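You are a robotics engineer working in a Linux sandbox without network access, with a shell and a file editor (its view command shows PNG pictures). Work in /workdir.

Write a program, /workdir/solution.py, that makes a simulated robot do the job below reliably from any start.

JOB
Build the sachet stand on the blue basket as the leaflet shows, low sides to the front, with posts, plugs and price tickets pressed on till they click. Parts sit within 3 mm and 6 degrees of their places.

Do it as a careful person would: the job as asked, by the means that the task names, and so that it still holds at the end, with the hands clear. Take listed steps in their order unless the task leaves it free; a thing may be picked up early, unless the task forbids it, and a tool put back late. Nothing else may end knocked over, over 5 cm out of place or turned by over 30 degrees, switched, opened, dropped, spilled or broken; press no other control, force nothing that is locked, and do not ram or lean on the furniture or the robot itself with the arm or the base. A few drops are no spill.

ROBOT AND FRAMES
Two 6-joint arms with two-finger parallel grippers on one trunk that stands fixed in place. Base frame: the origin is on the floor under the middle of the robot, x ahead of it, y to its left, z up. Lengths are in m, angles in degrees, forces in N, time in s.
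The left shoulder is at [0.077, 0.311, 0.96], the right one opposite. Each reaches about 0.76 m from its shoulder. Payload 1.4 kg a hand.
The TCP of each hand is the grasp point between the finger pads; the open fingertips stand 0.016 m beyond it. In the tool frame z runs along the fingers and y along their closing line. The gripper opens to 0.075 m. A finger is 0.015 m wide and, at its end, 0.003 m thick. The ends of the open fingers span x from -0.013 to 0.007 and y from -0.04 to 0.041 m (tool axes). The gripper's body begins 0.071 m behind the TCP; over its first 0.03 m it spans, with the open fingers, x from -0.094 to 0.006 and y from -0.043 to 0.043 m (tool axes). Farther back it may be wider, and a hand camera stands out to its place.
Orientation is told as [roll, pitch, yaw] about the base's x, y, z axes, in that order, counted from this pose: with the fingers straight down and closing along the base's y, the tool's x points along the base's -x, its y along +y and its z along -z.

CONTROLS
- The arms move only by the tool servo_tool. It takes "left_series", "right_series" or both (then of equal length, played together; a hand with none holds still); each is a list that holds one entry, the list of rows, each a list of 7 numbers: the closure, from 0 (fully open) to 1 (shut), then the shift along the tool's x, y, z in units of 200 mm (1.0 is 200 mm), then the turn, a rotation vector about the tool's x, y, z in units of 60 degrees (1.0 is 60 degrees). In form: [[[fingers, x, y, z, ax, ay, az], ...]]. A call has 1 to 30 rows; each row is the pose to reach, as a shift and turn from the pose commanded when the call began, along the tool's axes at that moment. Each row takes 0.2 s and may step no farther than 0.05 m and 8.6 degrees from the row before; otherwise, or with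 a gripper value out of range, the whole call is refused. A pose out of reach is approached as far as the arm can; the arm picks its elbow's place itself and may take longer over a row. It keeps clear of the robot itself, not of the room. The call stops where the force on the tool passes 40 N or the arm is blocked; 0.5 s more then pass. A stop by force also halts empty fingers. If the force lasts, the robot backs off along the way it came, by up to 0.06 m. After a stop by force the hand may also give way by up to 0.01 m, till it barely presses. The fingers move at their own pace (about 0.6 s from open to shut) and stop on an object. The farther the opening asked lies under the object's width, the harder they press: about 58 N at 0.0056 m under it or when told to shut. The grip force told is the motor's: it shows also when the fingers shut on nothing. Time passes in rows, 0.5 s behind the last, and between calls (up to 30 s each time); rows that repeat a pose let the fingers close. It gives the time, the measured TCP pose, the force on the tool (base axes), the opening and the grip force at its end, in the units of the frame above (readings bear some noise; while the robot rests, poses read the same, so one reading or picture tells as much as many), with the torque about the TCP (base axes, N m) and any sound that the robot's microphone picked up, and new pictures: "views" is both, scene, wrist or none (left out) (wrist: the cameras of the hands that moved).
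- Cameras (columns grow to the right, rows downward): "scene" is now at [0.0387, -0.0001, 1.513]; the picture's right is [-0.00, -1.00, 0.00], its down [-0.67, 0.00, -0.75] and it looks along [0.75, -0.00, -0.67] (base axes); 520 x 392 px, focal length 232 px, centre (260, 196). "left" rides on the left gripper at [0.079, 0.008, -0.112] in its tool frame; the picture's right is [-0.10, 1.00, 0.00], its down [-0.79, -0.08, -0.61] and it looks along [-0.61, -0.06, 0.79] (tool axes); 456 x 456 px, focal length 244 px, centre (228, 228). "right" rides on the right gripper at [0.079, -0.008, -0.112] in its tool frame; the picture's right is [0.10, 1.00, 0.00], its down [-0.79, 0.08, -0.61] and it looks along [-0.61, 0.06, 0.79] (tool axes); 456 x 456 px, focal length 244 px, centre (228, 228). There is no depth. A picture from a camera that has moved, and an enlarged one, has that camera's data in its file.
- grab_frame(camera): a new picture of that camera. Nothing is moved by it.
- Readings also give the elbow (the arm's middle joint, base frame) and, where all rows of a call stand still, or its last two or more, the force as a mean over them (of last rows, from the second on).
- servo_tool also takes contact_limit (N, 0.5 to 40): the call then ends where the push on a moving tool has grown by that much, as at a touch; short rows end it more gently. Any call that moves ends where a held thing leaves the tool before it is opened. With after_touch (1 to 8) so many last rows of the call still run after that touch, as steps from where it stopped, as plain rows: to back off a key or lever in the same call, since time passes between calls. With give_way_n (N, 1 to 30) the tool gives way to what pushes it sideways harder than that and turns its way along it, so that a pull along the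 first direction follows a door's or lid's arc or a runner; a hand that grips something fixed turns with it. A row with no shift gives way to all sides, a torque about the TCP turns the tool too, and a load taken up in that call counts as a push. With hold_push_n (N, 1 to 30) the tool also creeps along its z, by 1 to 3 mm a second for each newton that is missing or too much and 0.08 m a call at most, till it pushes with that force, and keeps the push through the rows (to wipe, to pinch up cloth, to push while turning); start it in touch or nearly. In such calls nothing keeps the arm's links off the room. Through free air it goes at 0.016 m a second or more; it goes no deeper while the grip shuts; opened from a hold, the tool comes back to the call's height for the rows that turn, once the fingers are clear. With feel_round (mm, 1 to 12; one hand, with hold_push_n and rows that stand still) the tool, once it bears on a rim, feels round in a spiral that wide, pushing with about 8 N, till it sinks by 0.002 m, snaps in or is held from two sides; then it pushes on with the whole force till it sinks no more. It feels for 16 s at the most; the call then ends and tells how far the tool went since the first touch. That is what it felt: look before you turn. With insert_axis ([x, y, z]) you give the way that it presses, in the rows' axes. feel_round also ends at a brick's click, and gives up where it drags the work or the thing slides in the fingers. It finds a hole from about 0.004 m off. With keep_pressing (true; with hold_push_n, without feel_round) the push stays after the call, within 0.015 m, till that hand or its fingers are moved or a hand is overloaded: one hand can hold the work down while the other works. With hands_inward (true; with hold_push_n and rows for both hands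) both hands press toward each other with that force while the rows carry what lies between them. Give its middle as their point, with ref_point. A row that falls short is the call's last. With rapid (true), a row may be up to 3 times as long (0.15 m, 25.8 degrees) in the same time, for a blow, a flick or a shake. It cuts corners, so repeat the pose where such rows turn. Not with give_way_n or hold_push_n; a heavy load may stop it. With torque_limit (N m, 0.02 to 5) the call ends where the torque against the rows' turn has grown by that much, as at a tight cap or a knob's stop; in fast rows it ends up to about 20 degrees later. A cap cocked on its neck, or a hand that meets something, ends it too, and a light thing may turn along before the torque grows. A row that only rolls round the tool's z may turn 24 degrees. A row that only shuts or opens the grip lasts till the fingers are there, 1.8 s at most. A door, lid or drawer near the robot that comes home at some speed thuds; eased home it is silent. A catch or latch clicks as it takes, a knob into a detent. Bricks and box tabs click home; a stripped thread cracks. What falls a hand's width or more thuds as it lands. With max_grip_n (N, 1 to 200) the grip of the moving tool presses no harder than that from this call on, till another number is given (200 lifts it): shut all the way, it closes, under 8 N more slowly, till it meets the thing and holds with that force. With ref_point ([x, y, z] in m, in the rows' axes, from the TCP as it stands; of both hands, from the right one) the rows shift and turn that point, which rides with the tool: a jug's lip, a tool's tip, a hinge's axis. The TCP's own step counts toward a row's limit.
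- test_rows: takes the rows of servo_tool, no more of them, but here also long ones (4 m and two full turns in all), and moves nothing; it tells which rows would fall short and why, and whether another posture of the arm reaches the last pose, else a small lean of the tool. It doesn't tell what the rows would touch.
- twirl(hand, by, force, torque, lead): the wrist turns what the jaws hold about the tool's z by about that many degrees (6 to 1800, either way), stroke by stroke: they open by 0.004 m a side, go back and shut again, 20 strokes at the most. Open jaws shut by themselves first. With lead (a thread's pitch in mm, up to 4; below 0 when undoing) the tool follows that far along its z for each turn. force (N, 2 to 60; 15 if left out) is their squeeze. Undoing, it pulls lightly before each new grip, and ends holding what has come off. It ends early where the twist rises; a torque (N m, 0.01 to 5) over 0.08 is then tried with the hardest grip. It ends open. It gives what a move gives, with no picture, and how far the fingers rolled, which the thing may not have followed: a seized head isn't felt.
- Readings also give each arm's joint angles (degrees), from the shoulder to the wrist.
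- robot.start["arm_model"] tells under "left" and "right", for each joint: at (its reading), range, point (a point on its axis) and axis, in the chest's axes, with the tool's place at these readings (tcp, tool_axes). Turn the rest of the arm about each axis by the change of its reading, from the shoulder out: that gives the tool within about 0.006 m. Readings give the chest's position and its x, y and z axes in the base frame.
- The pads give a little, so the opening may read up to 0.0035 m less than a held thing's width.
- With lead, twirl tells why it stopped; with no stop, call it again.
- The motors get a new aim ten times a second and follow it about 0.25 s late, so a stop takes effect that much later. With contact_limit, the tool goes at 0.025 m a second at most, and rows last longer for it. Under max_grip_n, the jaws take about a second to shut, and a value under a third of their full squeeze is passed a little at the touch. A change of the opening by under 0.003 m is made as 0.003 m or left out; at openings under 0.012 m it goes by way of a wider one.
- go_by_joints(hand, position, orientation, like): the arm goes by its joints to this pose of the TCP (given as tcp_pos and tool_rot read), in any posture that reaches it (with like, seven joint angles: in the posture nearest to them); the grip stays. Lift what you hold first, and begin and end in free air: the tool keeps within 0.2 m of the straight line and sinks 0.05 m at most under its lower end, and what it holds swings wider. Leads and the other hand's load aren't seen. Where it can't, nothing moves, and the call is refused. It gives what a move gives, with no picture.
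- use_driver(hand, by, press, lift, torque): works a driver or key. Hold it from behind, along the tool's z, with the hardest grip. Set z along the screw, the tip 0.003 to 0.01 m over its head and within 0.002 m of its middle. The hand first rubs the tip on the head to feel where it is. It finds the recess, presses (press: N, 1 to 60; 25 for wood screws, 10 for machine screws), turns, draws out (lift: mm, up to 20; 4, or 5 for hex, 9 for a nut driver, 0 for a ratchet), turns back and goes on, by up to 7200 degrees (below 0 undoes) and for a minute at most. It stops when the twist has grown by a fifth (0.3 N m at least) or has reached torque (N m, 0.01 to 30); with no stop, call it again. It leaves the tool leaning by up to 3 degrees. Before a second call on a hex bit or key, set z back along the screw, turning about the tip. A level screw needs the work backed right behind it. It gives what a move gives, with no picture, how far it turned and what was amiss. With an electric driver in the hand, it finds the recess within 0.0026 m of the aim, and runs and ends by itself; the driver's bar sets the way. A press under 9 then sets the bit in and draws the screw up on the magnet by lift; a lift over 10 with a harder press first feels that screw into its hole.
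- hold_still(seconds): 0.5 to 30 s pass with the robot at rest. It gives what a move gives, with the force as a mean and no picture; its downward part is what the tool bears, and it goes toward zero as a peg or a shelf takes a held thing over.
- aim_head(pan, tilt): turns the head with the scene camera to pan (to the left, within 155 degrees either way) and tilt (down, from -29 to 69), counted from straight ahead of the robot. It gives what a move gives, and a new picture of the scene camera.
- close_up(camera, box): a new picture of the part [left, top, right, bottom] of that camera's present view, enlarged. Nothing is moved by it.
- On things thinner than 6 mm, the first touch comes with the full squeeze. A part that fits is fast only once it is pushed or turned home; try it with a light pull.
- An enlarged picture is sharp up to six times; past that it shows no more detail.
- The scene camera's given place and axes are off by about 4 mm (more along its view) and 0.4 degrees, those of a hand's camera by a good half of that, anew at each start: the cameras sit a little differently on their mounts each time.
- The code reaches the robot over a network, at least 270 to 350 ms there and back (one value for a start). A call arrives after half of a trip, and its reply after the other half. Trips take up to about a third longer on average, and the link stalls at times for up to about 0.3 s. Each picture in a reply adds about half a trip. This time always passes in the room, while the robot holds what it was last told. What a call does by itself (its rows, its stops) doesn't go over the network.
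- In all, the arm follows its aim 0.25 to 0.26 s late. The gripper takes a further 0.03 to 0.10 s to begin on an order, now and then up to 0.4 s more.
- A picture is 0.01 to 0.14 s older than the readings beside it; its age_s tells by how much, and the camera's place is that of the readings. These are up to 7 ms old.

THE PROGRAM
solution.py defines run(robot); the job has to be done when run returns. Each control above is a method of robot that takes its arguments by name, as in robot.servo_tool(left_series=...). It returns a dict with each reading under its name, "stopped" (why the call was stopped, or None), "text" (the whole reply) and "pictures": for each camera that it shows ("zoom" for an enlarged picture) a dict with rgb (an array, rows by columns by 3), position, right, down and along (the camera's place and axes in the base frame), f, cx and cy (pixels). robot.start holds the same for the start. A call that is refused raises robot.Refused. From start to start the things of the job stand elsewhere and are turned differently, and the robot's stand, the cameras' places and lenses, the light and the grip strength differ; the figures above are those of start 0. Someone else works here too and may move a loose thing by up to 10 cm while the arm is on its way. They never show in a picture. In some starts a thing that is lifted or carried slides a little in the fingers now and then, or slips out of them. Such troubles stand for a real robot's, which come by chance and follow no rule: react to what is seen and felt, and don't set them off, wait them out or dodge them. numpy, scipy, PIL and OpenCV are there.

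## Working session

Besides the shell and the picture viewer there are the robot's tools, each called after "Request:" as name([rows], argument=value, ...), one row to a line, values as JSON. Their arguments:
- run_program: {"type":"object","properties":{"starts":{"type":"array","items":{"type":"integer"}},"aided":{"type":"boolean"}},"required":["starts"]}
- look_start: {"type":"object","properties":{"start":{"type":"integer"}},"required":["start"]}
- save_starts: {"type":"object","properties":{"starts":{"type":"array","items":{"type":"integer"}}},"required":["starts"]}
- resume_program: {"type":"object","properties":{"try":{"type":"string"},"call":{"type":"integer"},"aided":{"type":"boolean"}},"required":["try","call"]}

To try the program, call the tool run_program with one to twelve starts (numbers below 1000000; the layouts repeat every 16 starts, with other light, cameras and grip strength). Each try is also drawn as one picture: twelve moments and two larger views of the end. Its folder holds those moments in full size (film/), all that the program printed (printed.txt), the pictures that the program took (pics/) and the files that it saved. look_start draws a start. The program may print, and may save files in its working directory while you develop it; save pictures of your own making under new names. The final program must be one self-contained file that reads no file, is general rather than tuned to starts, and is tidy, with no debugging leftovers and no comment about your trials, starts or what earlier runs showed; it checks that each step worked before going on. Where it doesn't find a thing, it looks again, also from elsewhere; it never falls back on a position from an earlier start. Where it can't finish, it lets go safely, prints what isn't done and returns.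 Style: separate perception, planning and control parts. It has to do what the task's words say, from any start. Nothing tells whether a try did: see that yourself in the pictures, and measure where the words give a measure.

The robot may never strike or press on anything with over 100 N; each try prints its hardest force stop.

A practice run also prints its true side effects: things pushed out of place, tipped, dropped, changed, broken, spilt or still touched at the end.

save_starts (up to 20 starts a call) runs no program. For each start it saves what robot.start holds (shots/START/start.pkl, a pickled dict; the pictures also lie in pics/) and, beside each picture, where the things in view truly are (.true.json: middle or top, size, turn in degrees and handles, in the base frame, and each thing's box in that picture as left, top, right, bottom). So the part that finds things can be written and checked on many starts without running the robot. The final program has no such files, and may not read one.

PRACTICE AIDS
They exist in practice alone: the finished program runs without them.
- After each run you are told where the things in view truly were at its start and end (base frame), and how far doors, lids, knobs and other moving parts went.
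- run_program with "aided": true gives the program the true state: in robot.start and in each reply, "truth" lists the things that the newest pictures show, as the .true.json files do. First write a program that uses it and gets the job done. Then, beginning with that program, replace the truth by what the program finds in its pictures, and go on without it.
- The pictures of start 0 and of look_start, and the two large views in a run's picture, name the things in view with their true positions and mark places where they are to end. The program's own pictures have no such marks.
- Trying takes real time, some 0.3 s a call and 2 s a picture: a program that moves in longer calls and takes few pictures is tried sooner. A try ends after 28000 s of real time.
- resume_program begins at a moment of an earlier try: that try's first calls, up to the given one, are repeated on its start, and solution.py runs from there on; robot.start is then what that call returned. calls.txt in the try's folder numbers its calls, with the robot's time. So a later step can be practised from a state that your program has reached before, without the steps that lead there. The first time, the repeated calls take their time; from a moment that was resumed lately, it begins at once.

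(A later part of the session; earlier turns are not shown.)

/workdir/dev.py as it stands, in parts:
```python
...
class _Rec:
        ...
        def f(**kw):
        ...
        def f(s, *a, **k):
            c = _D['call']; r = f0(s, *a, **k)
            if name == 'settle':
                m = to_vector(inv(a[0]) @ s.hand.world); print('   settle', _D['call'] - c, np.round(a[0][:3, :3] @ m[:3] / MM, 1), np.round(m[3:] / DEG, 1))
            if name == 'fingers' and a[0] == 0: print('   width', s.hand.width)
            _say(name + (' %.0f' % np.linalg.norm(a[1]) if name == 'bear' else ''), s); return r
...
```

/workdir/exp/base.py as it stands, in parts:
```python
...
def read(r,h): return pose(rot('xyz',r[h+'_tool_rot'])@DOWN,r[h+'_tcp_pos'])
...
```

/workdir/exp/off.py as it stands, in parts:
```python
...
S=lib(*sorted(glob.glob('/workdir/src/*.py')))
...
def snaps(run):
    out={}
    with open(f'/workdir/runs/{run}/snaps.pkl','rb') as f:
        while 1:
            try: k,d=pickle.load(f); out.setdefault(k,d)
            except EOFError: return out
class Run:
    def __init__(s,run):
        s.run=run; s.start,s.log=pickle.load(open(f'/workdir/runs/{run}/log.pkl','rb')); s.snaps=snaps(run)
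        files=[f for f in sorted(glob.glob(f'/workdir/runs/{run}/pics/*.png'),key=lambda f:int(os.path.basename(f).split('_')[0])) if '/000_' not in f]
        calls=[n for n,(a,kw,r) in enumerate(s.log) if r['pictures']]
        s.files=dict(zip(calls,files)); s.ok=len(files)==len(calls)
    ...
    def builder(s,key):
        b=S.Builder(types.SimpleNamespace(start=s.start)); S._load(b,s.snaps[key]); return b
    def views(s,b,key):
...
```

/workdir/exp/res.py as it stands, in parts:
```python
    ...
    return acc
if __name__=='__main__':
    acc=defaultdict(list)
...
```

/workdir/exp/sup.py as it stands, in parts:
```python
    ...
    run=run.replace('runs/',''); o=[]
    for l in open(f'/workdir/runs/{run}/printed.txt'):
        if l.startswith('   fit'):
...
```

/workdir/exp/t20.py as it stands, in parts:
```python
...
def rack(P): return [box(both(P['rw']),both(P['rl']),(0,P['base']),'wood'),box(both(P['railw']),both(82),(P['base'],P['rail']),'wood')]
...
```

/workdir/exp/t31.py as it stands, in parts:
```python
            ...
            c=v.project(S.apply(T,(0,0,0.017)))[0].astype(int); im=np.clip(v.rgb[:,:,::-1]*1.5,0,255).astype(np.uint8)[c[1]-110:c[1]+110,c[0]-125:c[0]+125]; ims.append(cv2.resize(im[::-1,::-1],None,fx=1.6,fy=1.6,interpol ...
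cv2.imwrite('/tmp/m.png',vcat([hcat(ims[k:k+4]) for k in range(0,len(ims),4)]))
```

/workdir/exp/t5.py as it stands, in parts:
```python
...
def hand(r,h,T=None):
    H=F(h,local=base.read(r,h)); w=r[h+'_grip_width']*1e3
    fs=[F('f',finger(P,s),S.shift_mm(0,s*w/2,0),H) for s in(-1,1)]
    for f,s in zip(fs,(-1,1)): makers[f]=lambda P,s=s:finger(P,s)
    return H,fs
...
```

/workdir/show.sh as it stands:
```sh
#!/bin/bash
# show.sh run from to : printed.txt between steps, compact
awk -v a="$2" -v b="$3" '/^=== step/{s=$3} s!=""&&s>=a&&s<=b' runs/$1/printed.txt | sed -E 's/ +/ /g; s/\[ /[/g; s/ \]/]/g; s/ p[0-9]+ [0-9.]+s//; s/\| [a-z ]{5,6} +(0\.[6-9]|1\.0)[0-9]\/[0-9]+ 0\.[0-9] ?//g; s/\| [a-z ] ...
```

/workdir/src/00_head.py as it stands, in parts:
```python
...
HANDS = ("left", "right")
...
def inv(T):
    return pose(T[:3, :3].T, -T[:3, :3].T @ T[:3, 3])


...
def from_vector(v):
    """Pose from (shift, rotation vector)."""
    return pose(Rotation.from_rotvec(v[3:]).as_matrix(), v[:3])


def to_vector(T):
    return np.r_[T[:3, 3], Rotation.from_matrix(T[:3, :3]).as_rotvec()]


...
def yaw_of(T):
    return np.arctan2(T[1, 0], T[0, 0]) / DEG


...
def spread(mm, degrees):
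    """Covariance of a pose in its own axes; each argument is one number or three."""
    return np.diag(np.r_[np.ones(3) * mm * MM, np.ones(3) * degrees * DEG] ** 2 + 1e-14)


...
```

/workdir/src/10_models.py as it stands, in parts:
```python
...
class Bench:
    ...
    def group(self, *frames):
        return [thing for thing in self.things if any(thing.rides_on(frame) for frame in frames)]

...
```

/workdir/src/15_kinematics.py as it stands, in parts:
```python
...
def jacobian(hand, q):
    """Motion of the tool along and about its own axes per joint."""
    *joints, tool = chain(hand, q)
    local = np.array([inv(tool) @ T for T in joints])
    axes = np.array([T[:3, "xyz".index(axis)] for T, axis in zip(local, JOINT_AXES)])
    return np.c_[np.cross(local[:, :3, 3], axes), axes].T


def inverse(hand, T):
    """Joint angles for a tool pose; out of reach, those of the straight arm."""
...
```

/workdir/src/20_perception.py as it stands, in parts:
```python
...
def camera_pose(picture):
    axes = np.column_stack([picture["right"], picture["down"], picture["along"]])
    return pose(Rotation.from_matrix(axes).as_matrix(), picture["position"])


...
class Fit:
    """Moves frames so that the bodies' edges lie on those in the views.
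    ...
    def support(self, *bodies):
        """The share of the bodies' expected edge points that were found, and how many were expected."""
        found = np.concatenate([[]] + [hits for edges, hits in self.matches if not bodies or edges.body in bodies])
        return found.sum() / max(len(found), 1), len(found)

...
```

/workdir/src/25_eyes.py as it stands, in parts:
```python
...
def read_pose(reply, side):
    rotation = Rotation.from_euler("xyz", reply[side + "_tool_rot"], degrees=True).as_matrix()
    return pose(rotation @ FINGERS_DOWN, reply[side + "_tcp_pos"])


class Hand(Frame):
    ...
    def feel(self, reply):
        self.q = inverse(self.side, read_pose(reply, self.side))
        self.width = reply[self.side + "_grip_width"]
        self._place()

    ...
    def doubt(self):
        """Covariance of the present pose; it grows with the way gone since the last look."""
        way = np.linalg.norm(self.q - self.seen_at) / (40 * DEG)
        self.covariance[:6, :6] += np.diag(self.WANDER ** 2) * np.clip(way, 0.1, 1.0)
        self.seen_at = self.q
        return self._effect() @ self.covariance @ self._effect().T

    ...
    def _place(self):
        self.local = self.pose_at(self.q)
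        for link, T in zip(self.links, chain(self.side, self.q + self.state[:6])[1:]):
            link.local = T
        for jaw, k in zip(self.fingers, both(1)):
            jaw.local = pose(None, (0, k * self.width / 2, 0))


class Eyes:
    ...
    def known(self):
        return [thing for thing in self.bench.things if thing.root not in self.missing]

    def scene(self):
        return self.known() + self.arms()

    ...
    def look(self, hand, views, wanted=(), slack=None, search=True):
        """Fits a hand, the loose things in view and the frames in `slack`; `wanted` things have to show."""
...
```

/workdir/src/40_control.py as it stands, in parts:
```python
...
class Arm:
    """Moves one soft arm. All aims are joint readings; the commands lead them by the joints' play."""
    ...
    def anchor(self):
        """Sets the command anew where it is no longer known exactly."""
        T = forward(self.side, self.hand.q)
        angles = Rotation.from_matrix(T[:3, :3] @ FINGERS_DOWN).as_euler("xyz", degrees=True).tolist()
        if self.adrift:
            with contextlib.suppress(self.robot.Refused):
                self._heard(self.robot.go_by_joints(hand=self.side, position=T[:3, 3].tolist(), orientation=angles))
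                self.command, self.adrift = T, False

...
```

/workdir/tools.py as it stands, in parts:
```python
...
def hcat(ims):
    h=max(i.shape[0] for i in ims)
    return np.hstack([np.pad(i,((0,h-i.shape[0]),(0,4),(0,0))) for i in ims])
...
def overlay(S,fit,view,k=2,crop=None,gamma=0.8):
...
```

```bash
cd /workdir && ./show.sh 014_start1 16 16 | head -24; echo; ./show.sh 014_start5 16 16 | head -44; echo;  ./show.sh 014_start4 16 16 | head -34
```

```text
=== step 16 yellow header call 714 time 1659.0 cpu 199
 hold left yellow header tilt 68 hd -45 [-8 103 58] q [-16 80 38 -9 26 14]
 fit147 c721 0.50/415 | left [9.2 -5.1 0.8][0.8 1.2 -0.5] | blue b 0.26/211 0.7 | header 0.74/204 2.9
 settle 3 [0.7 0 -1.5] [-0.1 -0.3 0.1]
 fit148 c726 0.31/421 | left [2.6 -2.1 0.2][0.3 0.3 -0.1] | blue b 0.16/181 0.8 | header 0.43/240 1.0
 settle 8 [0.7 0.3 2.4] [-0.1 0.1 0]
 width 0.0147
 fit149 c736 0.18/394 | left [1.3 -0.7 0.1][0.1 0.1 0] | blue b 0.16/173 0.7 | header 0.18/125 0.4 | grip [-1.3 -0.3 -0.4][0.4 -0.7 -0.3] 0.21/96
 fit150 c741 0.60/1117 | left [-0.1 -2.1 0.3][0.5 -0.1 0.2] | blue b 0.71/863 2.0 | header 0.11/123 0.5 | grip [0.5 0 -0.3][-0.2 -1 0.5] 0.24/120
 fit151 c741 0.60/1116 | left [-0.1 -2.1 0.3][0.5 -0.1 0.2] | blue b 0.71/862 2.0 | header 0.11/123 0.6 | grip [0.7 -0.1 -1.2][-0.2 -1 0.6] 0.23/120
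the yellow header is not where it was; looking again
 fit152 c747 0.83/604 | blue b 0.83/604 2.3
 fit153 c747 0.00/0 
 fit154 c748 1.00/110 | post r 1.00/110 1.0
 fit155 c748 0.97/143 | ticket 0.97/143 1.6
 fit156 c748 0.88/239 
 fit157 c749 0.91/88 | plug r 0.91/88 1.0
 fit158 c749 0.42/92 | header 0.42/92 3.7
 fit159 c749 0.42/92 | header 0.42/92 1.1
 fit160 c749 0.34/76 | header 0.34/76 2.0
 fit161 c749 0.44/70 | header 0.44/70 3.7
 fit162 c749 0.00/0 
 fit163 c749 0.86/1941 | scene camera [0 0.3 0.3][0 0 0] | blue b 0.83/880 1.0 | post r 1.00/158 1.2 | ticket 0.97/281 1.0 
 fit164 c752 0.00/0 

=== step 16 yellow header call 815 time 1846.2 cpu 214
 hold left blue pillar tilt 68 hd 0 [-9 0 4] q [-29 46 113 -44 -4 -1]
 fit170 c821 0.65/490 | left [-0.7 0.7 0][-0.1 -0.2 0.1] | blue b 0.59/367 0.5 | header 0.78/50 1.1 
 settle 1 [-0.4 0.6 1.5] [-0.3 0.1 -0.1]
 fit171 c824 0.66/422 | left [-0.4 -1.5 -0.4][0.2 0 0.1] | ticket 0.73/37 1.1 
 settle 1 [0.4 -0.2 0.6] [-0.1 0.1 0.1]
 width 0.0166
 fit172 c832 0.77/1549 | left [0.7 1.4 0.9][-0.2 0 0] | blue b 0.73/1048 2.8 | ticket 0.92/282 1.7 
 hold left yellow header tilt 72 hd -50 [-6 103 57] q [-13 81 41 -8 27 10]
 fit173 c837 0.79/317 | left [0.6 -1 3.2][-0.4 0.1 -0.3] | header 0.84/218 2.8
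 settle 4 [-0.3 0.1 0] [0.2 -0.1 0.2]
 fit174 c843 0.65/331 | left [-1.1 -1.4 0.1][0.2 0 0] | header 0.58/233 0.3
 settle 2 [0.2 -0.1 0.7] [0 -0.1 0.1]
 width 0.0148
 fit175 c847 0.82/265 | left [-0.3 -0.7 0.2][0.1 -0.1 0.1] | header 0.75/96 1.0 | grip [-0.3 -0.2 0.2][-0.8 -0.2 -0.2] 0.84/80
 fit176 c852 0.78/1162 | left [0.5 0.1 0.8][0 0 0.1] | blue b 0.81/909 1.1 | header 0.70/141 1.2 | grip [0.6 -0.2 -0.8][-0.5 0.1 -0.1] 0.66/112
 fit177 c855 0.76/243 | left [-0.9 1.4 -2.7][-0.1 0.1 0] | blue b 0.77/133 1.0 | grip [0.1 0 -0.5][-0.2 0.5 -0.5] 0.75/110
 fit178 c858 0.84/872 | left [-0.5 0.9 -0.9][0.2 -0.1 0] | blue b 0.84/568 1.1 | grip [-0.6 0.1 1.4][0.1 -0.1 0.3] 0.83/304
 seen c858 [3 -1 25.9] [-0.6 0.2 0] F 
 settle 1 [-0.3 0.1 -1] [-0.1 0.1 0.3]
 settle c859 [0 0.5 15] [-0.2 -0.3 0] F [6.9 -0.8 0.0]
 shift c860 [1.2 0.1 11.9] [-0.5 -0.2 0] F [6.8 -1.8 0.9]
 shift c861 [1.9 -0.5 11.2] [-1.2 0.1 0] F [6.1 -0.2 2.1]
 shift c862 [2.3 -0.8 11] [-1.4 0.2 0] F [5.1 -0.6 2.1]
 fit179 c866 0.83/913 | left [0.2 -2.2 0.7][0.4 0 0.1] | blue b 0.84/606 1.2 | grip [0.1 -0.1 0.1][0 0 0] 0.81/303
 seen c866 [-2.8 -1.7 19.9] [0 0.3 -0.5] F 
 settle 2 [-0.6 -0.9 0.1] [0.2 -0.2 -0.1]
 settle c868 [-1.9 -1.1 17] [-0.1 0.2 -0.2] F [2.4 -0.3 0.6]
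 shift c869 [-1.9 -1.7 15.4] [-0.2 0.3 -0.3] F [2.7 -0.1 1.9]
 shift c870 [-2 -1.4 12.5] [-0.1 0.3 -0.2] F [2.5 -0.5 1.1]
 shift c871 [-1.5 -1.3 10.7] [-0.3 0.3 -0.2] F [2.9 -0.8 2.0]
 fit180 c875 0.84/897 | left [-0.4 -0.9 0.2][0.1 0 0] | grip [0 0 0][-0.2 0 0] 0.83/300
 seen c875 [1.7 -0.5 19.7] [-0.2 0.2 0.2] F 
 settle 2 [-0.3 0.2 -1.5] [-0.3 -0.2 0.2]
 settle c877 [1.4 0.3 15] [-0.4 0 0.2] F [3.5 -2.2 1.2]
 shift c878 [3.3 -1.2 13.8] [-1.1 0.4 0.1] F [4.1 -1.7 2.0]
 shift c879 [4.2 -1.3 13.7] [-1.3 0.5 0.1] F [3.4 -0.7 2.2]
 shift c880 [5.1 -1.8 14.2] [-1.8 0.6 0.2] F [2.6 -1.5 1.7]
 fit181 c884 0.84/909 | left [0.3 0 0.3][0 0 0.1] | grip [0 0 -0.3][-0.2 0.2 -0.1] 0.81/302
 seen c884 [0.3 -0.6 16] [0 0 0.6] F 
 settle 5 [1 0 1.1] [0.1 -0.4 0.1]
 settle c889 [0.6 0.8 18.2] [-0.3 0.3 -0.1] F [-2.2 0.5 1.0]
 shift c890 [0.4 0.6 14.7] [-0.5 0.3 0] F [1.6 -1.5 0.9]
 shift c891 [0.2 0.6 12.7] [-0.5 0.3 -0.1] F [2.0 -0.7 1.3]

=== step 16 yellow header call 1023 time 2318.8 cpu 268
 hold right yellow header tilt 64 hd 55 [-5 -102 58] q [3 73 50 -6 -32 -16]
 fit191 c1027 0.84/274 | right [1.6 0.9 -0.5][-0.3 0.2 -0.1] | header 0.94/191 2.9
 settle 7 [-0.3 -0.3 -0.5] [-0.1 0.3 0.3]
 fit192 c1036 0.81/300 | right [1.4 -0.8 -0.6][0.1 0.1 0.2] 
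 settle 7 [-0.4 0.3 0] [-0.2 0.2 0.1]
 width 0.0146
 fit193 c1045 0.69/283 | right [2 -0.3 0][0 0.1 0] | header 0.72/126 1.0 | grip [-2.1 0.3 -1.2][0.1 0.1 0.1] 0.52/81
 fit194 c1050 0.81/948 | right [0.4 2.6 0.3][-0.2 0.1 -0.1] | header 0.96/124 3.6 | grip [0.8 0.1 -1][0.2 -0.6 -0.3] 0.67/112
 fit195 c1053 0.76/276 | right [1.8 -1 -3.3][0.2 0.3 0.1] | blue b 0.86/164 1.7 | grip [0 0.1 0.1][0.1 0 0] 0.62/112
 fit196 c1056 0.84/876 | right [-1.4 -0.5 -0.8][0.1 -0.2 0.1] | blue b 0.88/565 2.1 | grip [-1.3 0.1 1.8][-0.3 0.3 0.3] 0.76/311
 seen c1056 [0.8 4.4 26.8] [0.8 -0.5 0.6] F 
 settle 2 [-0.3 0.1 0.9] [0 0.1 0.1]
 settle c1058 [-0.4 0.1 17.4] [0.1 0 0] F [6.7 -0.8 0.5]
 shift c1059 [-1.4 -0.1 11.5] [0.2 0 0] F [8.5 0.1 2.7]
 shift c1060 [-1.4 0.1 10.5] [-0.1 0 0] F [8.4 0.2 1.9]
 shift c1061 [-1.3 0.2 9.9] [-0.4 -0.1 0] F [7.4 -0.4 2.3]
 fit197 c1065 0.84/883 | right [-4.3 0.5 0.1][0.2 -0.3 -0.3] | grip [-0.7 0.1 1.4][-0.1 0.1 -0.1] 0.76/311
 seen c1065 [1.4 1.7 28.3] [-1.1 0 0] F 
 settle 1 [-1.3 0.7 -0.2] [0.2 -0.2 -0.3]
 settle c1066 [-1.7 0.6 16.4] [-0.4 0 -0.1] F [7.9 0.9 1.6]
 shift c1067 [-1.8 0.6 12.4] [-0.8 0 -0.1] F [7.7 0.2 2.5]
 shift c1068 [-2 0.6 12.3] [-1.2 -0.1 -0.1] F [7.3 0.6 1.6]
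 shift c1069 [-1.8 0.5 11.9] [-1.6 0 -0.1] F [7.4 0.2 2.2]
 fit198 c1073 0.85/861 | right [-0.3 0.5 0.1][0 0 0] | grip [0.1 0 -0.2][0 0.1 0.1] 0.77/308
 seen c1073 [-0.6 -0.3 24.3] [-0.4 0.1 0.2] F 
 settle 2 [-0.3 0.1 1] [-0.1 0 -0.1]
 settle c1075 [0.5 0.1 17.5] [0 0 0.1] F [-7.2 0.7 -3.3]
 shift c1076 [-0.8 0 11.7] [0.2 -0.1 0] F [7.5 0.1 1.4]
 shift c1077 [-1.4 0 8.5] [0.2 -0.1 0] F [7.6 -0.1 0.9]
 shift c1078 [-1.8 -0.2 3.4] [0 -0.1 0.1] F [7.4 0.0 1.2]
 fingers c1080 [-2.4 0.4 0.9] [0.1 -0.1 0.2] F [-2.1 -0.2 -1.7]
 shift c1081 [0 0 0] [0 0 0] F [-7.5 0.7 -2.9]
 fit199 c1083 0.87/956 | right [0.7 0.5 0.6][-0.1 0.1 -0.1] 
```

```bash
cd /workdir && cat > exp/jd.py <<'E'
"""joint data: moves(run) -> dict hand -> list of dict(n,q0,q1,cmds,c0)"""
from off import *
def moves(run):
    start,log=pickle.load(open(f'/workdir/runs/{run}/log.pkl','rb')); out={}
    for h in S.HANDS:
        C=S.read_pose(start,h); q=S.inverse(h,C); L=[]
        for n,(name,kw,r) in enumerate(log):
            if h+'_tcp_pos' not in r: continue
            q1=S.inverse(h,S.read_pose(r,h))
            if name=='go_by_joints' and kw['hand']==h: C=S.read_pose({h+'_tcp_pos':kw['position'],h+'_tool_rot':kw['orientation']},h)
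            elif h+'_series' in kw:
                rows=np.array(kw[h+'_series'][0]); P=[C@S.from_vector(x[1:]*np.repeat([.2,60*S.DEG],3)) for x in rows]
                L.append(dict(n=n+1,q0=q/S.DEG,q1=q1/S.DEG,c0=S.inverse(h,C)/S.DEG,cmds=np.array([S.inverse(h,p) for p in P])/S.DEG,shut=rows[-1,0],F=r[h+'_force'],w=r[h+'_grip_width'],t=r['time'])); C=P[-1]
                if r['stopped']: C=S.read_pose(r,h)
            q=q1
        out[h]=L
    return out
if __name__=='__main__':
  D={run:moves(run) for run in [a.replace('runs/','') for a in sys.argv[1:]]}
  pickle.dump(D,open('/tmp/jd.pkl','wb'))
  for run,d in D.items():
    for h,L in d.items():
        if len(L)<40: continue
        dq=np.array([m['q1']-m['q0'] for m in L]); lead=np.array([m['cmds'][-1]-m['q1'] for m in L]); o=''
        for j in range(6):
            p,n=lead[dq[:,j]>.15,j],lead[dq[:,j]<-.15,j]; mad=lambda x:1.48*np.median(abs(x-np.median(x)))
            o+=' | %.2f %.2f ~%.2f'%(np.median(p),np.median(n),(mad(p)+mad(n))/2)
        print(run[-2:],h[0],len(L),o)
E
./py exp/jd.py runs/014_*
```

```text
t0 l 371  | 0.21 -0.14 ~0.20 | 0.74 -1.11 ~0.33 | 0.47 -0.21 ~0.53 | 0.38 -0.60 ~0.50 | 0.45 -0.30 ~0.24 | 0.47 -0.29 ~0.22
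t0 r 188  | 0.16 -0.17 ~0.13 | 0.79 -1.29 ~0.48 | 0.43 -0.42 ~0.46 | 0.39 -0.87 ~0.66 | 0.28 -0.33 ~0.27 | 0.47 -0.33 ~0.25
t1 l 231  | 0.21 -0.16 ~0.11 | 0.79 -1.08 ~0.41 | 0.49 -0.57 ~0.44 | 0.57 -0.54 ~0.55 | 0.32 -0.15 ~0.28 | 0.23 -0.28 ~0.26
t1 r 296  | 0.27 -0.12 ~0.14 | 0.82 -1.09 ~0.32 | 0.46 -0.59 ~0.37 | 0.54 -0.62 ~0.45 | 0.34 -0.25 ~0.18 | 0.39 -0.29 ~0.19
10 l 160  | 0.21 -0.34 ~0.15 | 0.75 -1.17 ~0.32 | 0.45 -0.53 ~0.40 | 0.47 -0.46 ~0.49 | 0.31 -0.25 ~0.23 | 0.45 -0.38 ~0.18
10 r 490  | 0.11 -0.23 ~0.18 | 0.87 -1.04 ~0.31 | 0.49 -0.55 ~0.46 | 0.50 -0.58 ~0.48 | 0.19 -0.40 ~0.24 | 0.23 -0.43 ~0.19
12 l 243  | 0.21 -0.22 ~0.10 | 0.75 -1.08 ~0.29 | 0.39 -0.60 ~0.37 | 0.69 -0.56 ~0.44 | 0.42 -0.37 ~0.23 | 0.25 -0.31 ~0.18
12 r 246  | 0.19 -0.24 ~0.12 | 0.85 -1.11 ~0.26 | 0.33 -0.75 ~0.41 | 0.68 -0.73 ~0.44 | 0.49 -0.62 ~0.23 | 0.27 -0.32 ~0.17
14 r 120  | 0.14 -0.21 ~0.12 | 0.98 -1.05 ~0.26 | 0.24 -0.83 ~0.40 | 0.61 -0.54 ~0.44 | 0.30 -0.60 ~0.25 | 0.44 -0.47 ~0.18
t2 r 109  | 0.25 -0.25 ~0.15 | 0.76 -1.05 ~0.32 | 0.40 -0.11 ~0.45 | 0.43 -0.82 ~0.52 | 0.54 -0.52 ~0.20 | 0.43 -0.47 ~0.17
t4 l 300  | -0.08 -0.82 ~0.36 | -0.49 -2.26 ~0.45 | 0.96 0.35 ~0.58 | 0.66 -0.44 ~0.55 | 0.71 0.22 ~0.28 | -0.20 -0.97 ~0.50
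t4 r 589  | 0.23 -0.12 ~0.12 | 0.92 -1.00 ~0.29 | 0.38 -0.65 ~0.41 | 0.65 -0.57 ~0.44 | 0.35 -0.44 ~0.30 | 0.42 -0.29 ~0.17
t5 l 438  | 0.26 -0.20 ~0.14 | 0.56 -1.17 ~0.30 | 0.67 -0.52 ~0.51 | 0.31 -1.15 ~0.54 | 0.42 -0.23 ~0.27 | 0.27 -0.28 ~0.24
t5 r 474  | 0.25 -0.23 ~0.17 | 0.84 -1.09 ~0.34 | 0.43 -0.52 ~0.52 | 0.66 -0.55 ~0.54 | 0.28 -0.40 ~0.24 | 0.29 -0.45 ~0.18
```

```bash
cd /workdir; cat > exp/t32.py <<'E'
from off import *
import re
rows=[]
for run in sys.argv[1:]:
    run=run.replace('runs/',''); sn=snaps(run); txt=open(f'runs/{run}/printed.txt').read(); last={}
    for m in re.finditer(r'(fit\d+) c(\d+) p\d+ \S+ (\S+)/(\d+) \| (left|right) \[(.*?)\]\[(.*?)\]',txt):
        k,c,sup,n,h=m.groups()[:5]
        if k not in sn or (run[-2:]=='t4' and h=='left') or run[-2:]=='14': continue
        v,_,_,a=sn[k]['hands'][S.HANDS.index(h)]; q=v['q']; lead=(S.inverse(h,a['command'])-q)/S.DEG
        d=np.array([float(x) for x in (m[6]+' '+m[7]).split()])
        if h in last and np.abs(q-last[h][0]).max()<12*S.DEG and float(sup)>.7 and last[h][2]>.7 and int(c)-last[h][3]<15: rows.append((S.jacobian(h,q),lead,last[h][1],d,run[-2:]+h[0],a['load'][0]-last[h][4]))
        last[h]=(q,lead,float(sup),int(c),a['load'][0])
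rows=[r for r in rows if abs(r[5])<.3]
print(len(rows))
W=np.r_[1,1,1,5,5,5]; sc=np.r_[[S.DEG*1e3]*3,1,1,1]
def reg(fs,rows=rows,show=True):
    A=np.vstack([np.hstack([J*(sc*W)[:,None]*(f(a)-f(b)) for f in fs]) for J,a,b,d,*_ in rows]); y=np.concatenate([r[3]*W for r in rows])
    x=np.linalg.lstsq(A,y,rcond=None)[0]; r=(y-A@x).reshape(-1,6)
    print(np.round(x,3).tolist(),'before',y.reshape(-1,6).std(0)/W,'after',r.std(0)/W)
reg([lambda l:l])
for w in (.01,.03,.1,.3): reg([lambda l:l,lambda l:np.tanh(l/w)])
for k in sorted({r[4] for r in rows}):
    rr=[r for r in rows if r[4]==k]
    if len(rr)>25: print(k,end=' '); reg([lambda l:l],rr)
E
./py exp/t32.py runs/014_* runs/012_*
```

```text
728
[-0.385, -0.051, -0.04, -0.043, -0.09, -0.059] before [0.77 1.   0.63 0.13 0.12 0.12] after [0.56 0.8  0.48 0.11 0.1  0.1 ]
[-0.319, -0.032, -0.049, -0.052, -0.076, -0.062, -0.016, -0.022, 0.01, 0.008, -0.007, 0.002] before [0.77 1.   0.63 0.13 0.12 0.12] after [0.55 0.79 0.48 0.11 0.1  0.1 ]
[-0.297, -0.032, -0.05, -0.052, -0.071, -0.061, -0.021, -0.022, 0.011, 0.009, -0.009, 0.001] before [0.77 1.   0.63 0.13 0.12 0.12] after [0.55 0.79 0.48 0.11 0.1  0.1 ]
[-0.193, -0.031, -0.052, -0.056, -0.06, -0.05, -0.05, -0.024, 0.013, 0.012, -0.014, -0.003] before [0.77 1.   0.63 0.13 0.12 0.12] after [0.55 0.78 0.48 0.11 0.1  0.1 ]
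[0.191, -0.027, -0.06, -0.07, -0.027, -0.019, -0.222, -0.028, 0.022, 0.027, -0.034, -0.019] before [0.77 1.   0.63 0.13 0.12 0.12] after [0.55 0.78 0.47 0.11 0.1  0.1 ]
10r [-0.349, -0.061, -0.076, -0.112, -0.082, -0.064] before [0.93 1.15 0.71 0.13 0.12 0.15] after [0.71 0.9  0.44 0.12 0.1  0.13]
12l [-0.435, -0.056, -0.008, -0.016, -0.099, -0.072] before [0.65 0.79 0.55 0.09 0.1  0.1 ] after [0.34 0.55 0.38 0.08 0.07 0.07]
12r [-0.365, -0.035, -0.007, 0.004, -0.043, -0.033] before [0.63 0.84 0.54 0.1  0.1  0.1 ] after [0.42 0.66 0.48 0.1  0.07 0.08]
t0l [-0.31, -0.063, -0.044, -0.063, -0.151, -0.039] before [0.86 0.82 0.53 0.12 0.11 0.1 ] after [0.38 0.69 0.36 0.12 0.08 0.09]
t0r [-0.464, -0.042, -0.036, -0.007, -0.017, -0.07] before [0.64 1.16 0.58 0.13 0.09 0.13] after [0.29 0.84 0.46 0.11 0.06 0.1 ]
t1r [-0.381, -0.049, -0.018, -0.026, -0.235, -0.105] before [0.7  1.04 0.47 0.13 0.1  0.12] after [0.33 0.78 0.26 0.11 0.08 0.1 ]
t2r [-0.315, -0.051, 0.006, 0.004, -0.076, -0.065] before [0.58 0.88 0.37 0.1  0.08 0.08] after [0.34 0.68 0.33 0.09 0.08 0.06]
t3r [-0.466, -0.051, -0.035, -0.037, -0.117, -0.049] before [0.59 0.95 0.5  0.1  0.1  0.13] after [0.31 0.75 0.37 0.08 0.07 0.11]
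t4r [-0.338, -0.054, -0.064, -0.056, -0.057, -0.047] before [0.93 1.02 0.91 0.13 0.16 0.12] after [0.82 0.86 0.71 0.12 0.14 0.09]
t5l [-0.488, -0.033, -0.015, 0.015, 0.037, -0.014] before [0.42 1.15 0.44 0.16 0.08 0.06] after [0.25 0.78 0.28 0.12 0.06 0.06]
t5r [-0.365, -0.059, -0.009, -0.027, -0.156, -0.084] before [0.77 0.8  0.68 0.14 0.11 0.13] after [0.47 0.66 0.5  0.12 0.09 0.12]
```

```bash
cd /workdir && cat > exp/t33.py <<'E'
from jd import *
import re
rows=[]; deltas=(.04,.07,.1,.13,.17,.22)
for run in sys.argv[1:]:
    run=run.replace('runs/',''); sn=snaps(run); txt=open(f'runs/{run}/printed.txt').read(); last={}; M=moves(run); B={}
    for h,L in M.items():
        b=np.zeros((len(deltas),6)); B[h]=[]; dl=np.array(deltas)[:,None]
        for m in L:
            q=m['q0']; path=[]
            for c in m['cmds']: q=np.clip(q,c-S.Arm.PLAY/S.DEG*1.2,c+S.Arm.PLAY/S.DEG*1.2); path.append(q)
            path=np.array(path); path+=np.linspace(0,1,len(path)+1)[1:,None]*(m['q1']-path[-1]); q=m['q0']
            big=np.abs(np.diff(path,axis=0)).sum(0)-np.abs(path[-1]-path[0])>1
            path[:,~big]=m['q1'][~big]
            for p in path: b=np.clip(b-(p-q),-dl,dl); q=p
            B[h].append((m['n'],b))
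    for m in re.finditer(r'(fit\d+) c(\d+) p\d+ \S+ (\S+)/(\d+) \| (left|right) \[(.*?)\]\[(.*?)\]',txt):
        k,c,sup,n,h=m.groups()[:5]
        if k not in sn or (run[-2:]=='t4' and h=='left') or run[-2:]=='14': continue
        v,_,_,a=sn[k]['hands'][S.HANDS.index(h)]; q=v['q']; lead=(S.inverse(h,a['command'])-q)/S.DEG
        lead=np.vstack([lead,[b for n,b in B[h] if n<=int(c)][-1]])
        d=np.array([float(x) for x in (m[6]+' '+m[7]).split()])
        if h in last and np.abs(q-last[h][0]).max()<12*S.DEG and float(sup)>.75 and last[h][2]>.75 and int(c)-last[h][3]<15 and abs(d[0])<2.5: rows.append((S.jacobian(h,q),lead,last[h][1],d,run[-2:]+h[0],a['load'][0]-last[h][4]))
        last[h]=(q,lead,float(sup),int(c),a['load'][0])
rows=[r for r in rows if abs(r[5])<.3]
print(len(rows))
W=np.r_[1,1,1,5,5,5]; sc=np.r_[[S.DEG*1e3]*3,1,1,1]
def reg(fs,rows=rows,show=True):
    A=np.vstack([np.hstack([J*(sc*W)[:,None]*(f(a)-f(b)) for f in fs]) for J,a,b,d,*_ in rows]); y=np.concatenate([r[3]*W for r in rows])
    x=np.linalg.lstsq(A,y,rcond=None)[0]; r=(y-A@x).reshape(-1,6)
    print(np.round(x,2).tolist(),'after',r.std(0)/W)
reg([lambda l:0*l[0]]);reg([lambda l:l[0]])
for i,d in enumerate(deltas): print(d,end=' '); reg([lambda l:l[0],lambda l:l[i+1]])
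import matplotlib; matplotlib.use('Agg'); import matplotlib.pyplot as P
f,ax=P.subplots(1,2,figsize=(12,4)); y=[r[3][1]*np.sign(r[0][1,0]) for r in rows]
ax[0].plot([r[1][0,0]-r[2][0,0] for r in rows],y,'.',ms=3); ax[1].plot([r[1][3,0]-r[2][3,0]+np.random.randn()*.004 for r in rows],y,'.',ms=3); f.savefig('/tmp/m.png')
E
./py exp/t33.py runs/014_* runs/012_*
```

```text
602
[0.0, 0.0, 0.0, 0.0, 0.0, 0.0] after [0.71 0.96 0.6  0.12 0.11 0.11]
[-0.36, -0.05, -0.04, -0.03, -0.09, -0.06] after [0.47 0.78 0.44 0.11 0.09 0.09]
0.04 [-0.21, -0.05, -0.05, -0.03, -0.08, -0.03, 1.13, -0.01, -0.37, -0.03, 0.27, 0.34] after [0.46 0.68 0.44 0.1  0.09 0.09]
0.07 [-0.17, -0.05, -0.05, -0.03, -0.07, -0.03, 0.82, -0.0, -0.22, -0.0, 0.23, 0.24] after [0.46 0.66 0.44 0.1  0.09 0.09]
0.1 [-0.12, -0.06, -0.05, -0.03, -0.05, -0.03, 0.73, -0.03, -0.16, 0.0, 0.24, 0.17] after [0.46 0.62 0.44 0.1  0.09 0.08]
0.13 [-0.08, -0.06, -0.05, -0.03, -0.04, -0.03, 0.71, -0.04, -0.13, -0.0, 0.24, 0.14] after [0.46 0.58 0.44 0.1  0.09 0.08]
0.17 [-0.07, -0.06, -0.05, -0.03, -0.03, -0.03, 0.64, -0.05, -0.11, -0.01, 0.19, 0.11] after [0.46 0.56 0.44 0.1  0.09 0.08]
0.22 [-0.12, -0.06, -0.06, -0.03, -0.03, -0.03, 0.53, -0.04, -0.09, -0.01, 0.13, 0.09] after [0.46 0.58 0.44 0.1  0.09 0.08]Traceback (most recent call last):
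  File "/workdir/exp/t33.py", line 33, in <module>
    import matplotlib; matplotlib.use('Agg'); import matplotlib.pyplot as P
    ^^^^^^^^^^^^^^^^^
ModuleNotFoundError: No module named 'matplotlib'
```

```bash
cd /workdir; cat > /tmp/a.py <<'E'
import cv2,numpy as np
r='runs/014_start1/'
def crop(n,k): 
    im=cv2.imread(r+'fit%03d.jpg'%n); return im[:684,k*688:k*688+684]
a=np.hstack([crop(147,0),crop(149,0),crop(150,0)])
cv2.imwrite('/tmp/m.png',a)
E
./py /tmp/a.py
```

```text
(no output)
```

View /tmp/m.png

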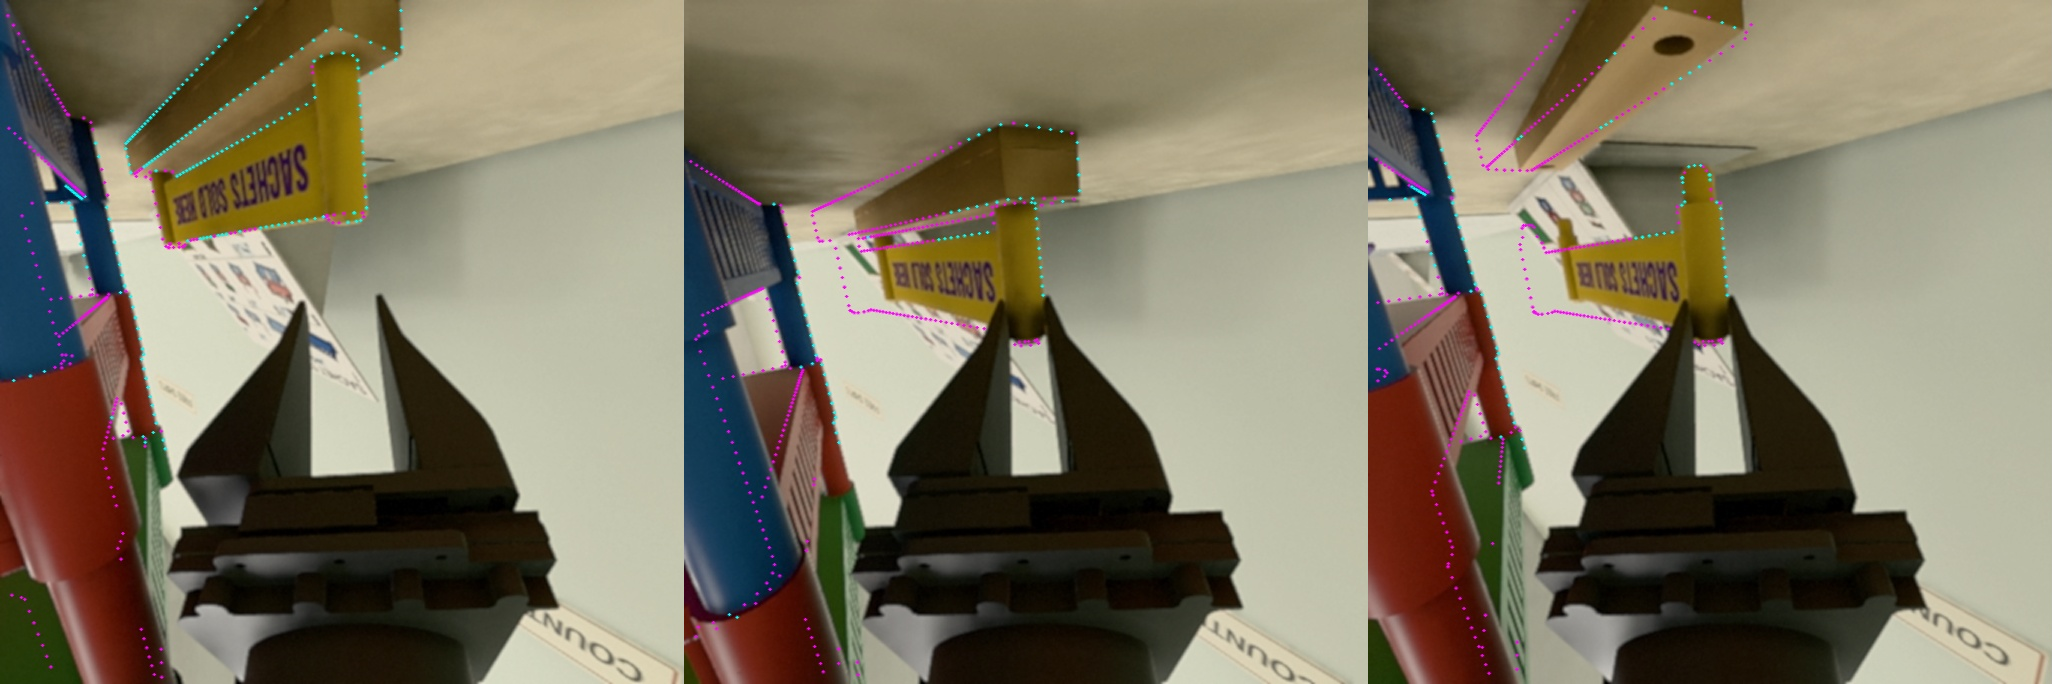

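```bash
cd /workdir && cat > exp/t30.py <<'E'
from off import *
R=Run('014_start1')
for k in [k for k in R.snaps if k.startswith('step')]:
    d=R.snaps[k]; print(k,[(np.round(d['things'][i][0][:2,3]*1e3,1).tolist(),round(S.yaw_of(d['things'][i][0]),1)) for i in (0,3)],np.round(d['hands'][0][0]['state'][:6]/S.DEG,1),d['hands'][0][0]['state'][15:18]*1e3)
ims=[]
for key in ('fit147','fit148'):
    b=R.builder(key); hand,views=R.views(b,key); rack=b.bench.things[3]
    if key=='fit148': vars(hand).update(state=st,covariance=cv); hand._place(); rack.local=rl
    fit=S.Fit(views,b.eyes.known(),b.eyes.scene(),{hand:S.spread(0,0)}).run(False); ims.append(overlay(S,fit,views[0],1.1))
    rack.doubt=S.spread([5,5,0],[0,0,4]); a=hand.world
    for _ in range(2): fit=b.eyes.look(hand,views); print(fit.support(),S.to_vector(S.inv(a)@hand.world)*1e3,rack.local[:2,3]*1e3,S.yaw_of(rack.local))
    st,cv,rl=hand.state,hand.covariance,rack.local
    ims.append(overlay(S,fit,views[0],1.1))
cv2.imwrite('/tmp/m.png',hcat(ims))
E
./py exp/t30.py
```

```text
step0 [([618.8, -68.7], np.float64(15.5)), ([756.0, -64.5], np.float64(1.5))] [ 1.4  1.5 -1.9  4.9  0.2 -1.7] [14.16 -4.66  0.82]
step1 [([618.0, -69.2], np.float64(15.9)), ([755.4, -64.4], np.float64(1.2))] [ 1.4  1.5 -1.9  4.9  0.2 -1.7] [14.16 -4.66  0.82]
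step2 [([617.0, -69.5], np.float64(16.0)), ([755.8, -64.4], np.float64(1.3))] [ 1.4  1.5 -1.9  4.9  0.2 -1.7] [14.16 -4.66  0.82]
step3 [([617.6, -70.0], np.float64(16.0)), ([756.0, -64.4], np.float64(1.4))] [ 1.4  1.5 -1.9  4.9  0.2 -1.7] [14.16 -4.66  0.82]
step4 [([617.7, -70.3], np.float64(16.1)), ([755.9, -64.8], np.float64(1.5))] [ 1.4  1.5 -1.9  4.9  0.2 -1.7] [14.16 -4.66  0.82]
step5 [([618.5, -70.5], np.float64(15.6)), ([756.2, -64.6], np.float64(1.5))] [-0.1  1.2 -1.2  6.   0.1 -3. ] [15.35 -1.6  -0.85]
step6 [([617.9, -69.6], np.float64(15.5)), ([756.0, -64.7], np.float64(1.7))] [ 0.   0.9 -1.9  5.8 -0.  -2.6] [16.19  0.63 -1.6 ]
step7 [([618.4, -69.5], np.float64(15.6)), ([756.5, -64.2], np.float64(1.6))] [-0.9  0.4 -1.7  6.2 -0.4 -3.5] [17.05  2.2  -2.59]
step8 [([618.5, -70.0], np.float64(15.8)), ([756.3, -64.3], np.float64(1.6))] [-0.9  0.4 -1.7  6.2 -0.4 -3.5] [17.05  2.2  -2.59]
step9 [([618.8, -69.7], np.float64(15.8)), ([756.9, -64.3], np.float64(2.0))] [-0.9  0.4 -1.7  6.2 -0.4 -3.5] [17.05  2.2  -2.59]
step10 [([620.1, -69.9], np.float64(16.3)), ([756.6, -64.2], np.float64(1.7))] [-0.9  0.4 -1.7  6.2 -0.4 -3.5] [17.05  2.2  -2.59]
step11 [([619.9, -70.0], np.float64(16.5)), ([756.1, -65.5], np.float64(1.0))] [-0.9  0.4 -1.7  6.2 -0.4 -3.5] [17.05  2.2  -2.59]
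step12 [([620.6, -70.2], np.float64(16.0)), ([757.0, -64.2], np.float64(2.5))] [-0.3  0.1 -1.4  5.9 -0.4 -3.4] [17.88  2.49 -1.95]
step13 [([620.1, -69.8], np.float64(16.0)), ([757.2, -65.0], np.float64(2.4))] [-0.6  0.1 -1.9  6.1 -0.3 -3.1] [16.97  1.82 -2.65]
step14 [([620.1, -70.0], np.float64(16.2)), ([755.6, -64.8], np.float64(1.4))] [-0.6  0.1 -1.9  6.1 -0.3 -3.1] [16.97  1.82 -2.65]
step15 [([619.5, -70.2], np.float64(16.7)), ([756.0, -64.7], np.float64(1.3))] [-0.6  0.1 -1.9  6.1 -0.3 -3.1] [16.97  1.82 -2.65]
step16 [([619.5, -70.0], np.float64(16.8)), ([755.5, -64.0], np.float64(1.2))] [-0.6  0.1 -1.9  6.1 -0.3 -3.1] [16.97  1.82 -2.65]
(np.float64(0.4927536231884058), 414) [ 8.78 -5.73  1.34 13.85 20.39 -7.53] [757.49 -67.11] 0.880973644433619
(np.float64(0.545), 400) [ 8.81 -6.14  1.24 12.28 21.16 -7.53] [757.19 -67.25] 0.9149725243916571
(np.float64(0.37192118226600984), 406) [ 2.68 -2.1  -0.07  4.1   5.77 -3.28] [758.31 -67.07] 1.0134387899312183
(np.float64(0.3787128712871287), 404) [ 2.68 -2.12 -0.09  4.14  6.1  -3.49] [758.25 -67.06] 1.0142080940697316
```

View /tmp/m.png

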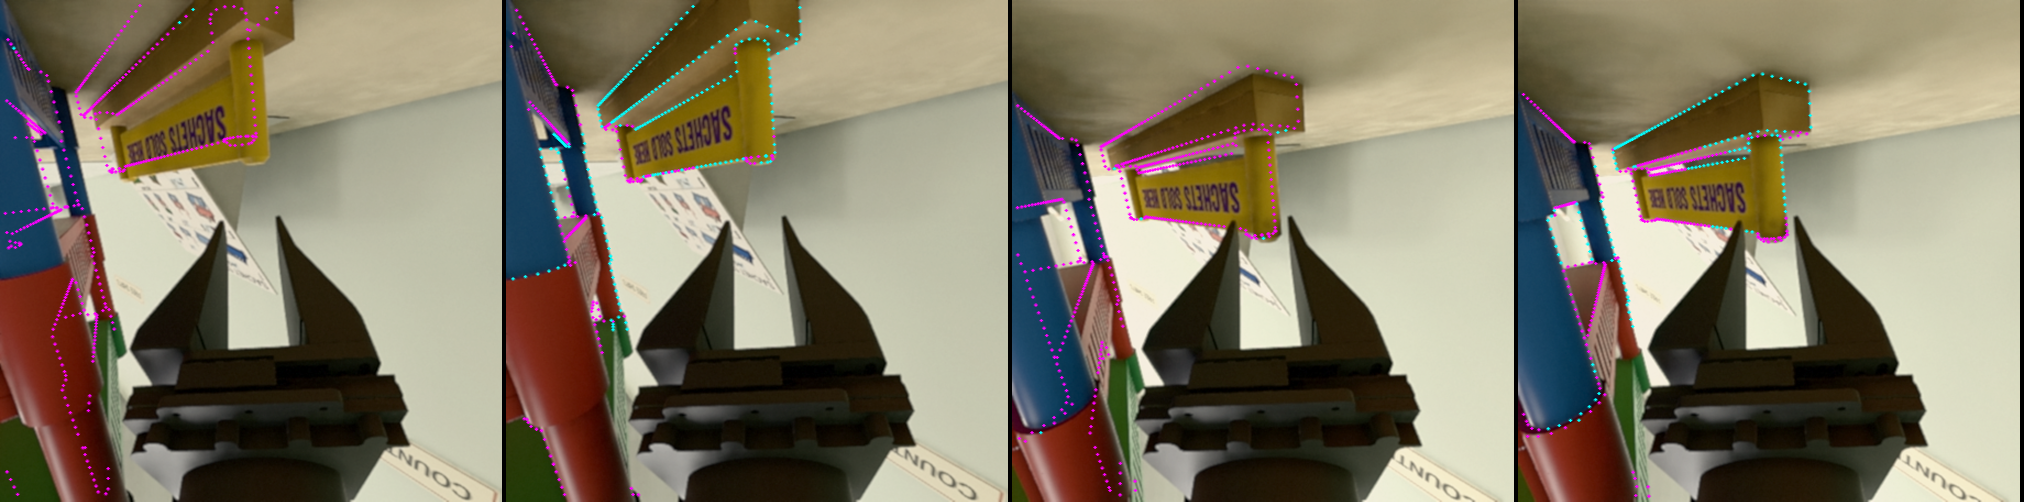

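```bash
cd /workdir && cat > exp/t30.py <<'E'
from off import *
R=Run('014_start1')
ims=[]
for key in ('fit147','fit148','fit149'):
    b=R.builder(key); hand,views=R.views(b,key); rack=b.bench.things[3]
    if key!='fit147': vars(hand).update(state=st); hand._place(); rack.local=rl
    st,rl=hand.state,rack.local; a=hand.world
    print(np.sqrt(np.diag(hand.doubt()))*[1e3,1e3,1e3,57,57,57])
    if key!='fit147': hand.local=a@dl
    for _ in range(3): 
        fit=S.Fit(views,b.eyes.known() if key!='fit149' else b.bench.group(b.bench.stand),b.eyes.scene(),{hand:S.spread(8,2)}).run(key=='fit147' or _==0); print(fit.support(),S.to_vector(S.inv(a)@hand.world)*[1e3,1e3,1e3,57,57,57],(S.inverse('left',hand.world)-S.inverse('left',a))/S.DEG)
    dl=S.inv(a)@hand.world
    ims.append(overlay(S,fit,views[0],1.3))
cv2.imwrite('/tmp/m.png',hcat(ims))
for n in range(714,737):
    r=R.log[n][2]
    if 'time' in r: print(n+1,R.log[n][0],r['left_force'],r['left_tcp_pos'])
E
./py exp/t30.py
```

```text
[4.5  2.9  1.44 0.5  0.55 0.5 ]
(np.float64(0.5288220551378446), 399) [ 9.78 -6.12 -4.86 -0.25  1.44 -0.47] [-0.3  -1.19  2.81 -0.17 -0.8   0.04]
(np.float64(0.528395061728395), 405) [10.61 -6.55 -4.32 -0.28  0.96 -0.36] [-0.32 -3.79  8.74 -4.03 -0.75 -0.09]
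(np.float64(0.5382716049382716), 405) [10.62 -6.54 -4.33 -0.27  0.95 -0.37] [-0.31 -3.8   8.78 -4.06 -0.73 -0.09]
[2.1  1.65 0.97 0.31 0.27 0.27]
(np.float64(0.36318407960199006), 402) [13.21 -9.19 -4.71 -0.27  1.53 -0.51] [-0.51  0.6   0.    0.91 -1.03 -0.05]
(np.float64(0.35572139303482586), 402) [13.2  -9.17 -4.66 -0.25  1.54 -0.51] [-0.51  0.6   0.    0.93 -1.02 -0.05]
(np.float64(0.34577114427860695), 402) [13.23 -9.23 -4.9  -0.35  1.51 -0.47] [-0.53  0.61  0.    0.86 -1.13 -0.05]
[1.4  1.23 0.78 0.25 0.21 0.23]
(np.float64(0.2529411764705882), 170) [ 16.42 -10.1   -4.11   0.14   1.24  -1.1 ] [-0.4   1.08  0.    0.22 -0.46 -0.69]
(np.float64(0.23976608187134502), 171) [16.43 -9.81 -4.25  0.1   1.08 -0.99] [-0.37  1.15  0.   -0.01 -0.45 -0.63]
(np.float64(0.25443786982248523), 169) [16.36 -9.85 -4.25  0.09  1.11 -0.99] [-0.38  1.13  0.    0.04 -0.48 -0.63]
715 servo_tool [2.0, 0.2, 0.7] [0.2879, 0.463, 1.0053]
716 servo_tool [2.6, 0.8, 0.0] [0.2878, 0.463, 1.0053]
717 servo_tool [2.5, 1.4, 1.9] [0.2878, 0.463, 1.0053]
718 servo_tool [-1.9, 0.2, 0.2] [0.5977, 0.3779, 0.9824]
719 servo_tool [-9.5, 3.0, 0.3] [0.7417, 0.0788, 0.8847]
720 servo_tool [-3.9, 1.8, 1.6] [0.7419, 0.04, 0.8795]
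722 servo_tool [-5.1, 1.5, 1.4] [0.7488, 0.0409, 0.8652]
723 servo_tool [6.8, -1.8, -1.0] [0.7488, 0.0397, 0.8663]
724 servo_tool [7.6, -2.8, -1.6] [0.7484, 0.0403, 0.8603]
725 servo_tool [-6.4, 3.0, 2.3] [0.7493, 0.0403, 0.8398]
727 servo_tool [-6.4, 1.9, 1.5] [0.7512, 0.0428, 0.8362]
728 servo_tool [1.7, -0.2, 0.9] [0.753, 0.0404, 0.8358]
729 servo_tool [8.1, -2.1, -2.6] [0.7499, 0.0422, 0.8272]
730 servo_tool [2.6, -0.2, 0.0] [0.7547, 0.0406, 0.8477]
731 servo_tool [8.1, -2.5, -2.8] [0.7491, 0.0415, 0.8279]
732 servo_tool [1.4, 0.2, 0.2] [0.7534, 0.0414, 0.8413]
733 servo_tool [7.1, -1.2, -1.9] [0.7482, 0.0419, 0.8231]
734 servo_tool [2.8, 0.2, 0.5] [0.7516, 0.0417, 0.8355]
735 servo_tool [-4.8, 0.7, 0.7] [0.7518, 0.0415, 0.835]
737 servo_tool [-2.0, 2.6, -1.7] [0.7508, 0.0422, 0.8388]
```

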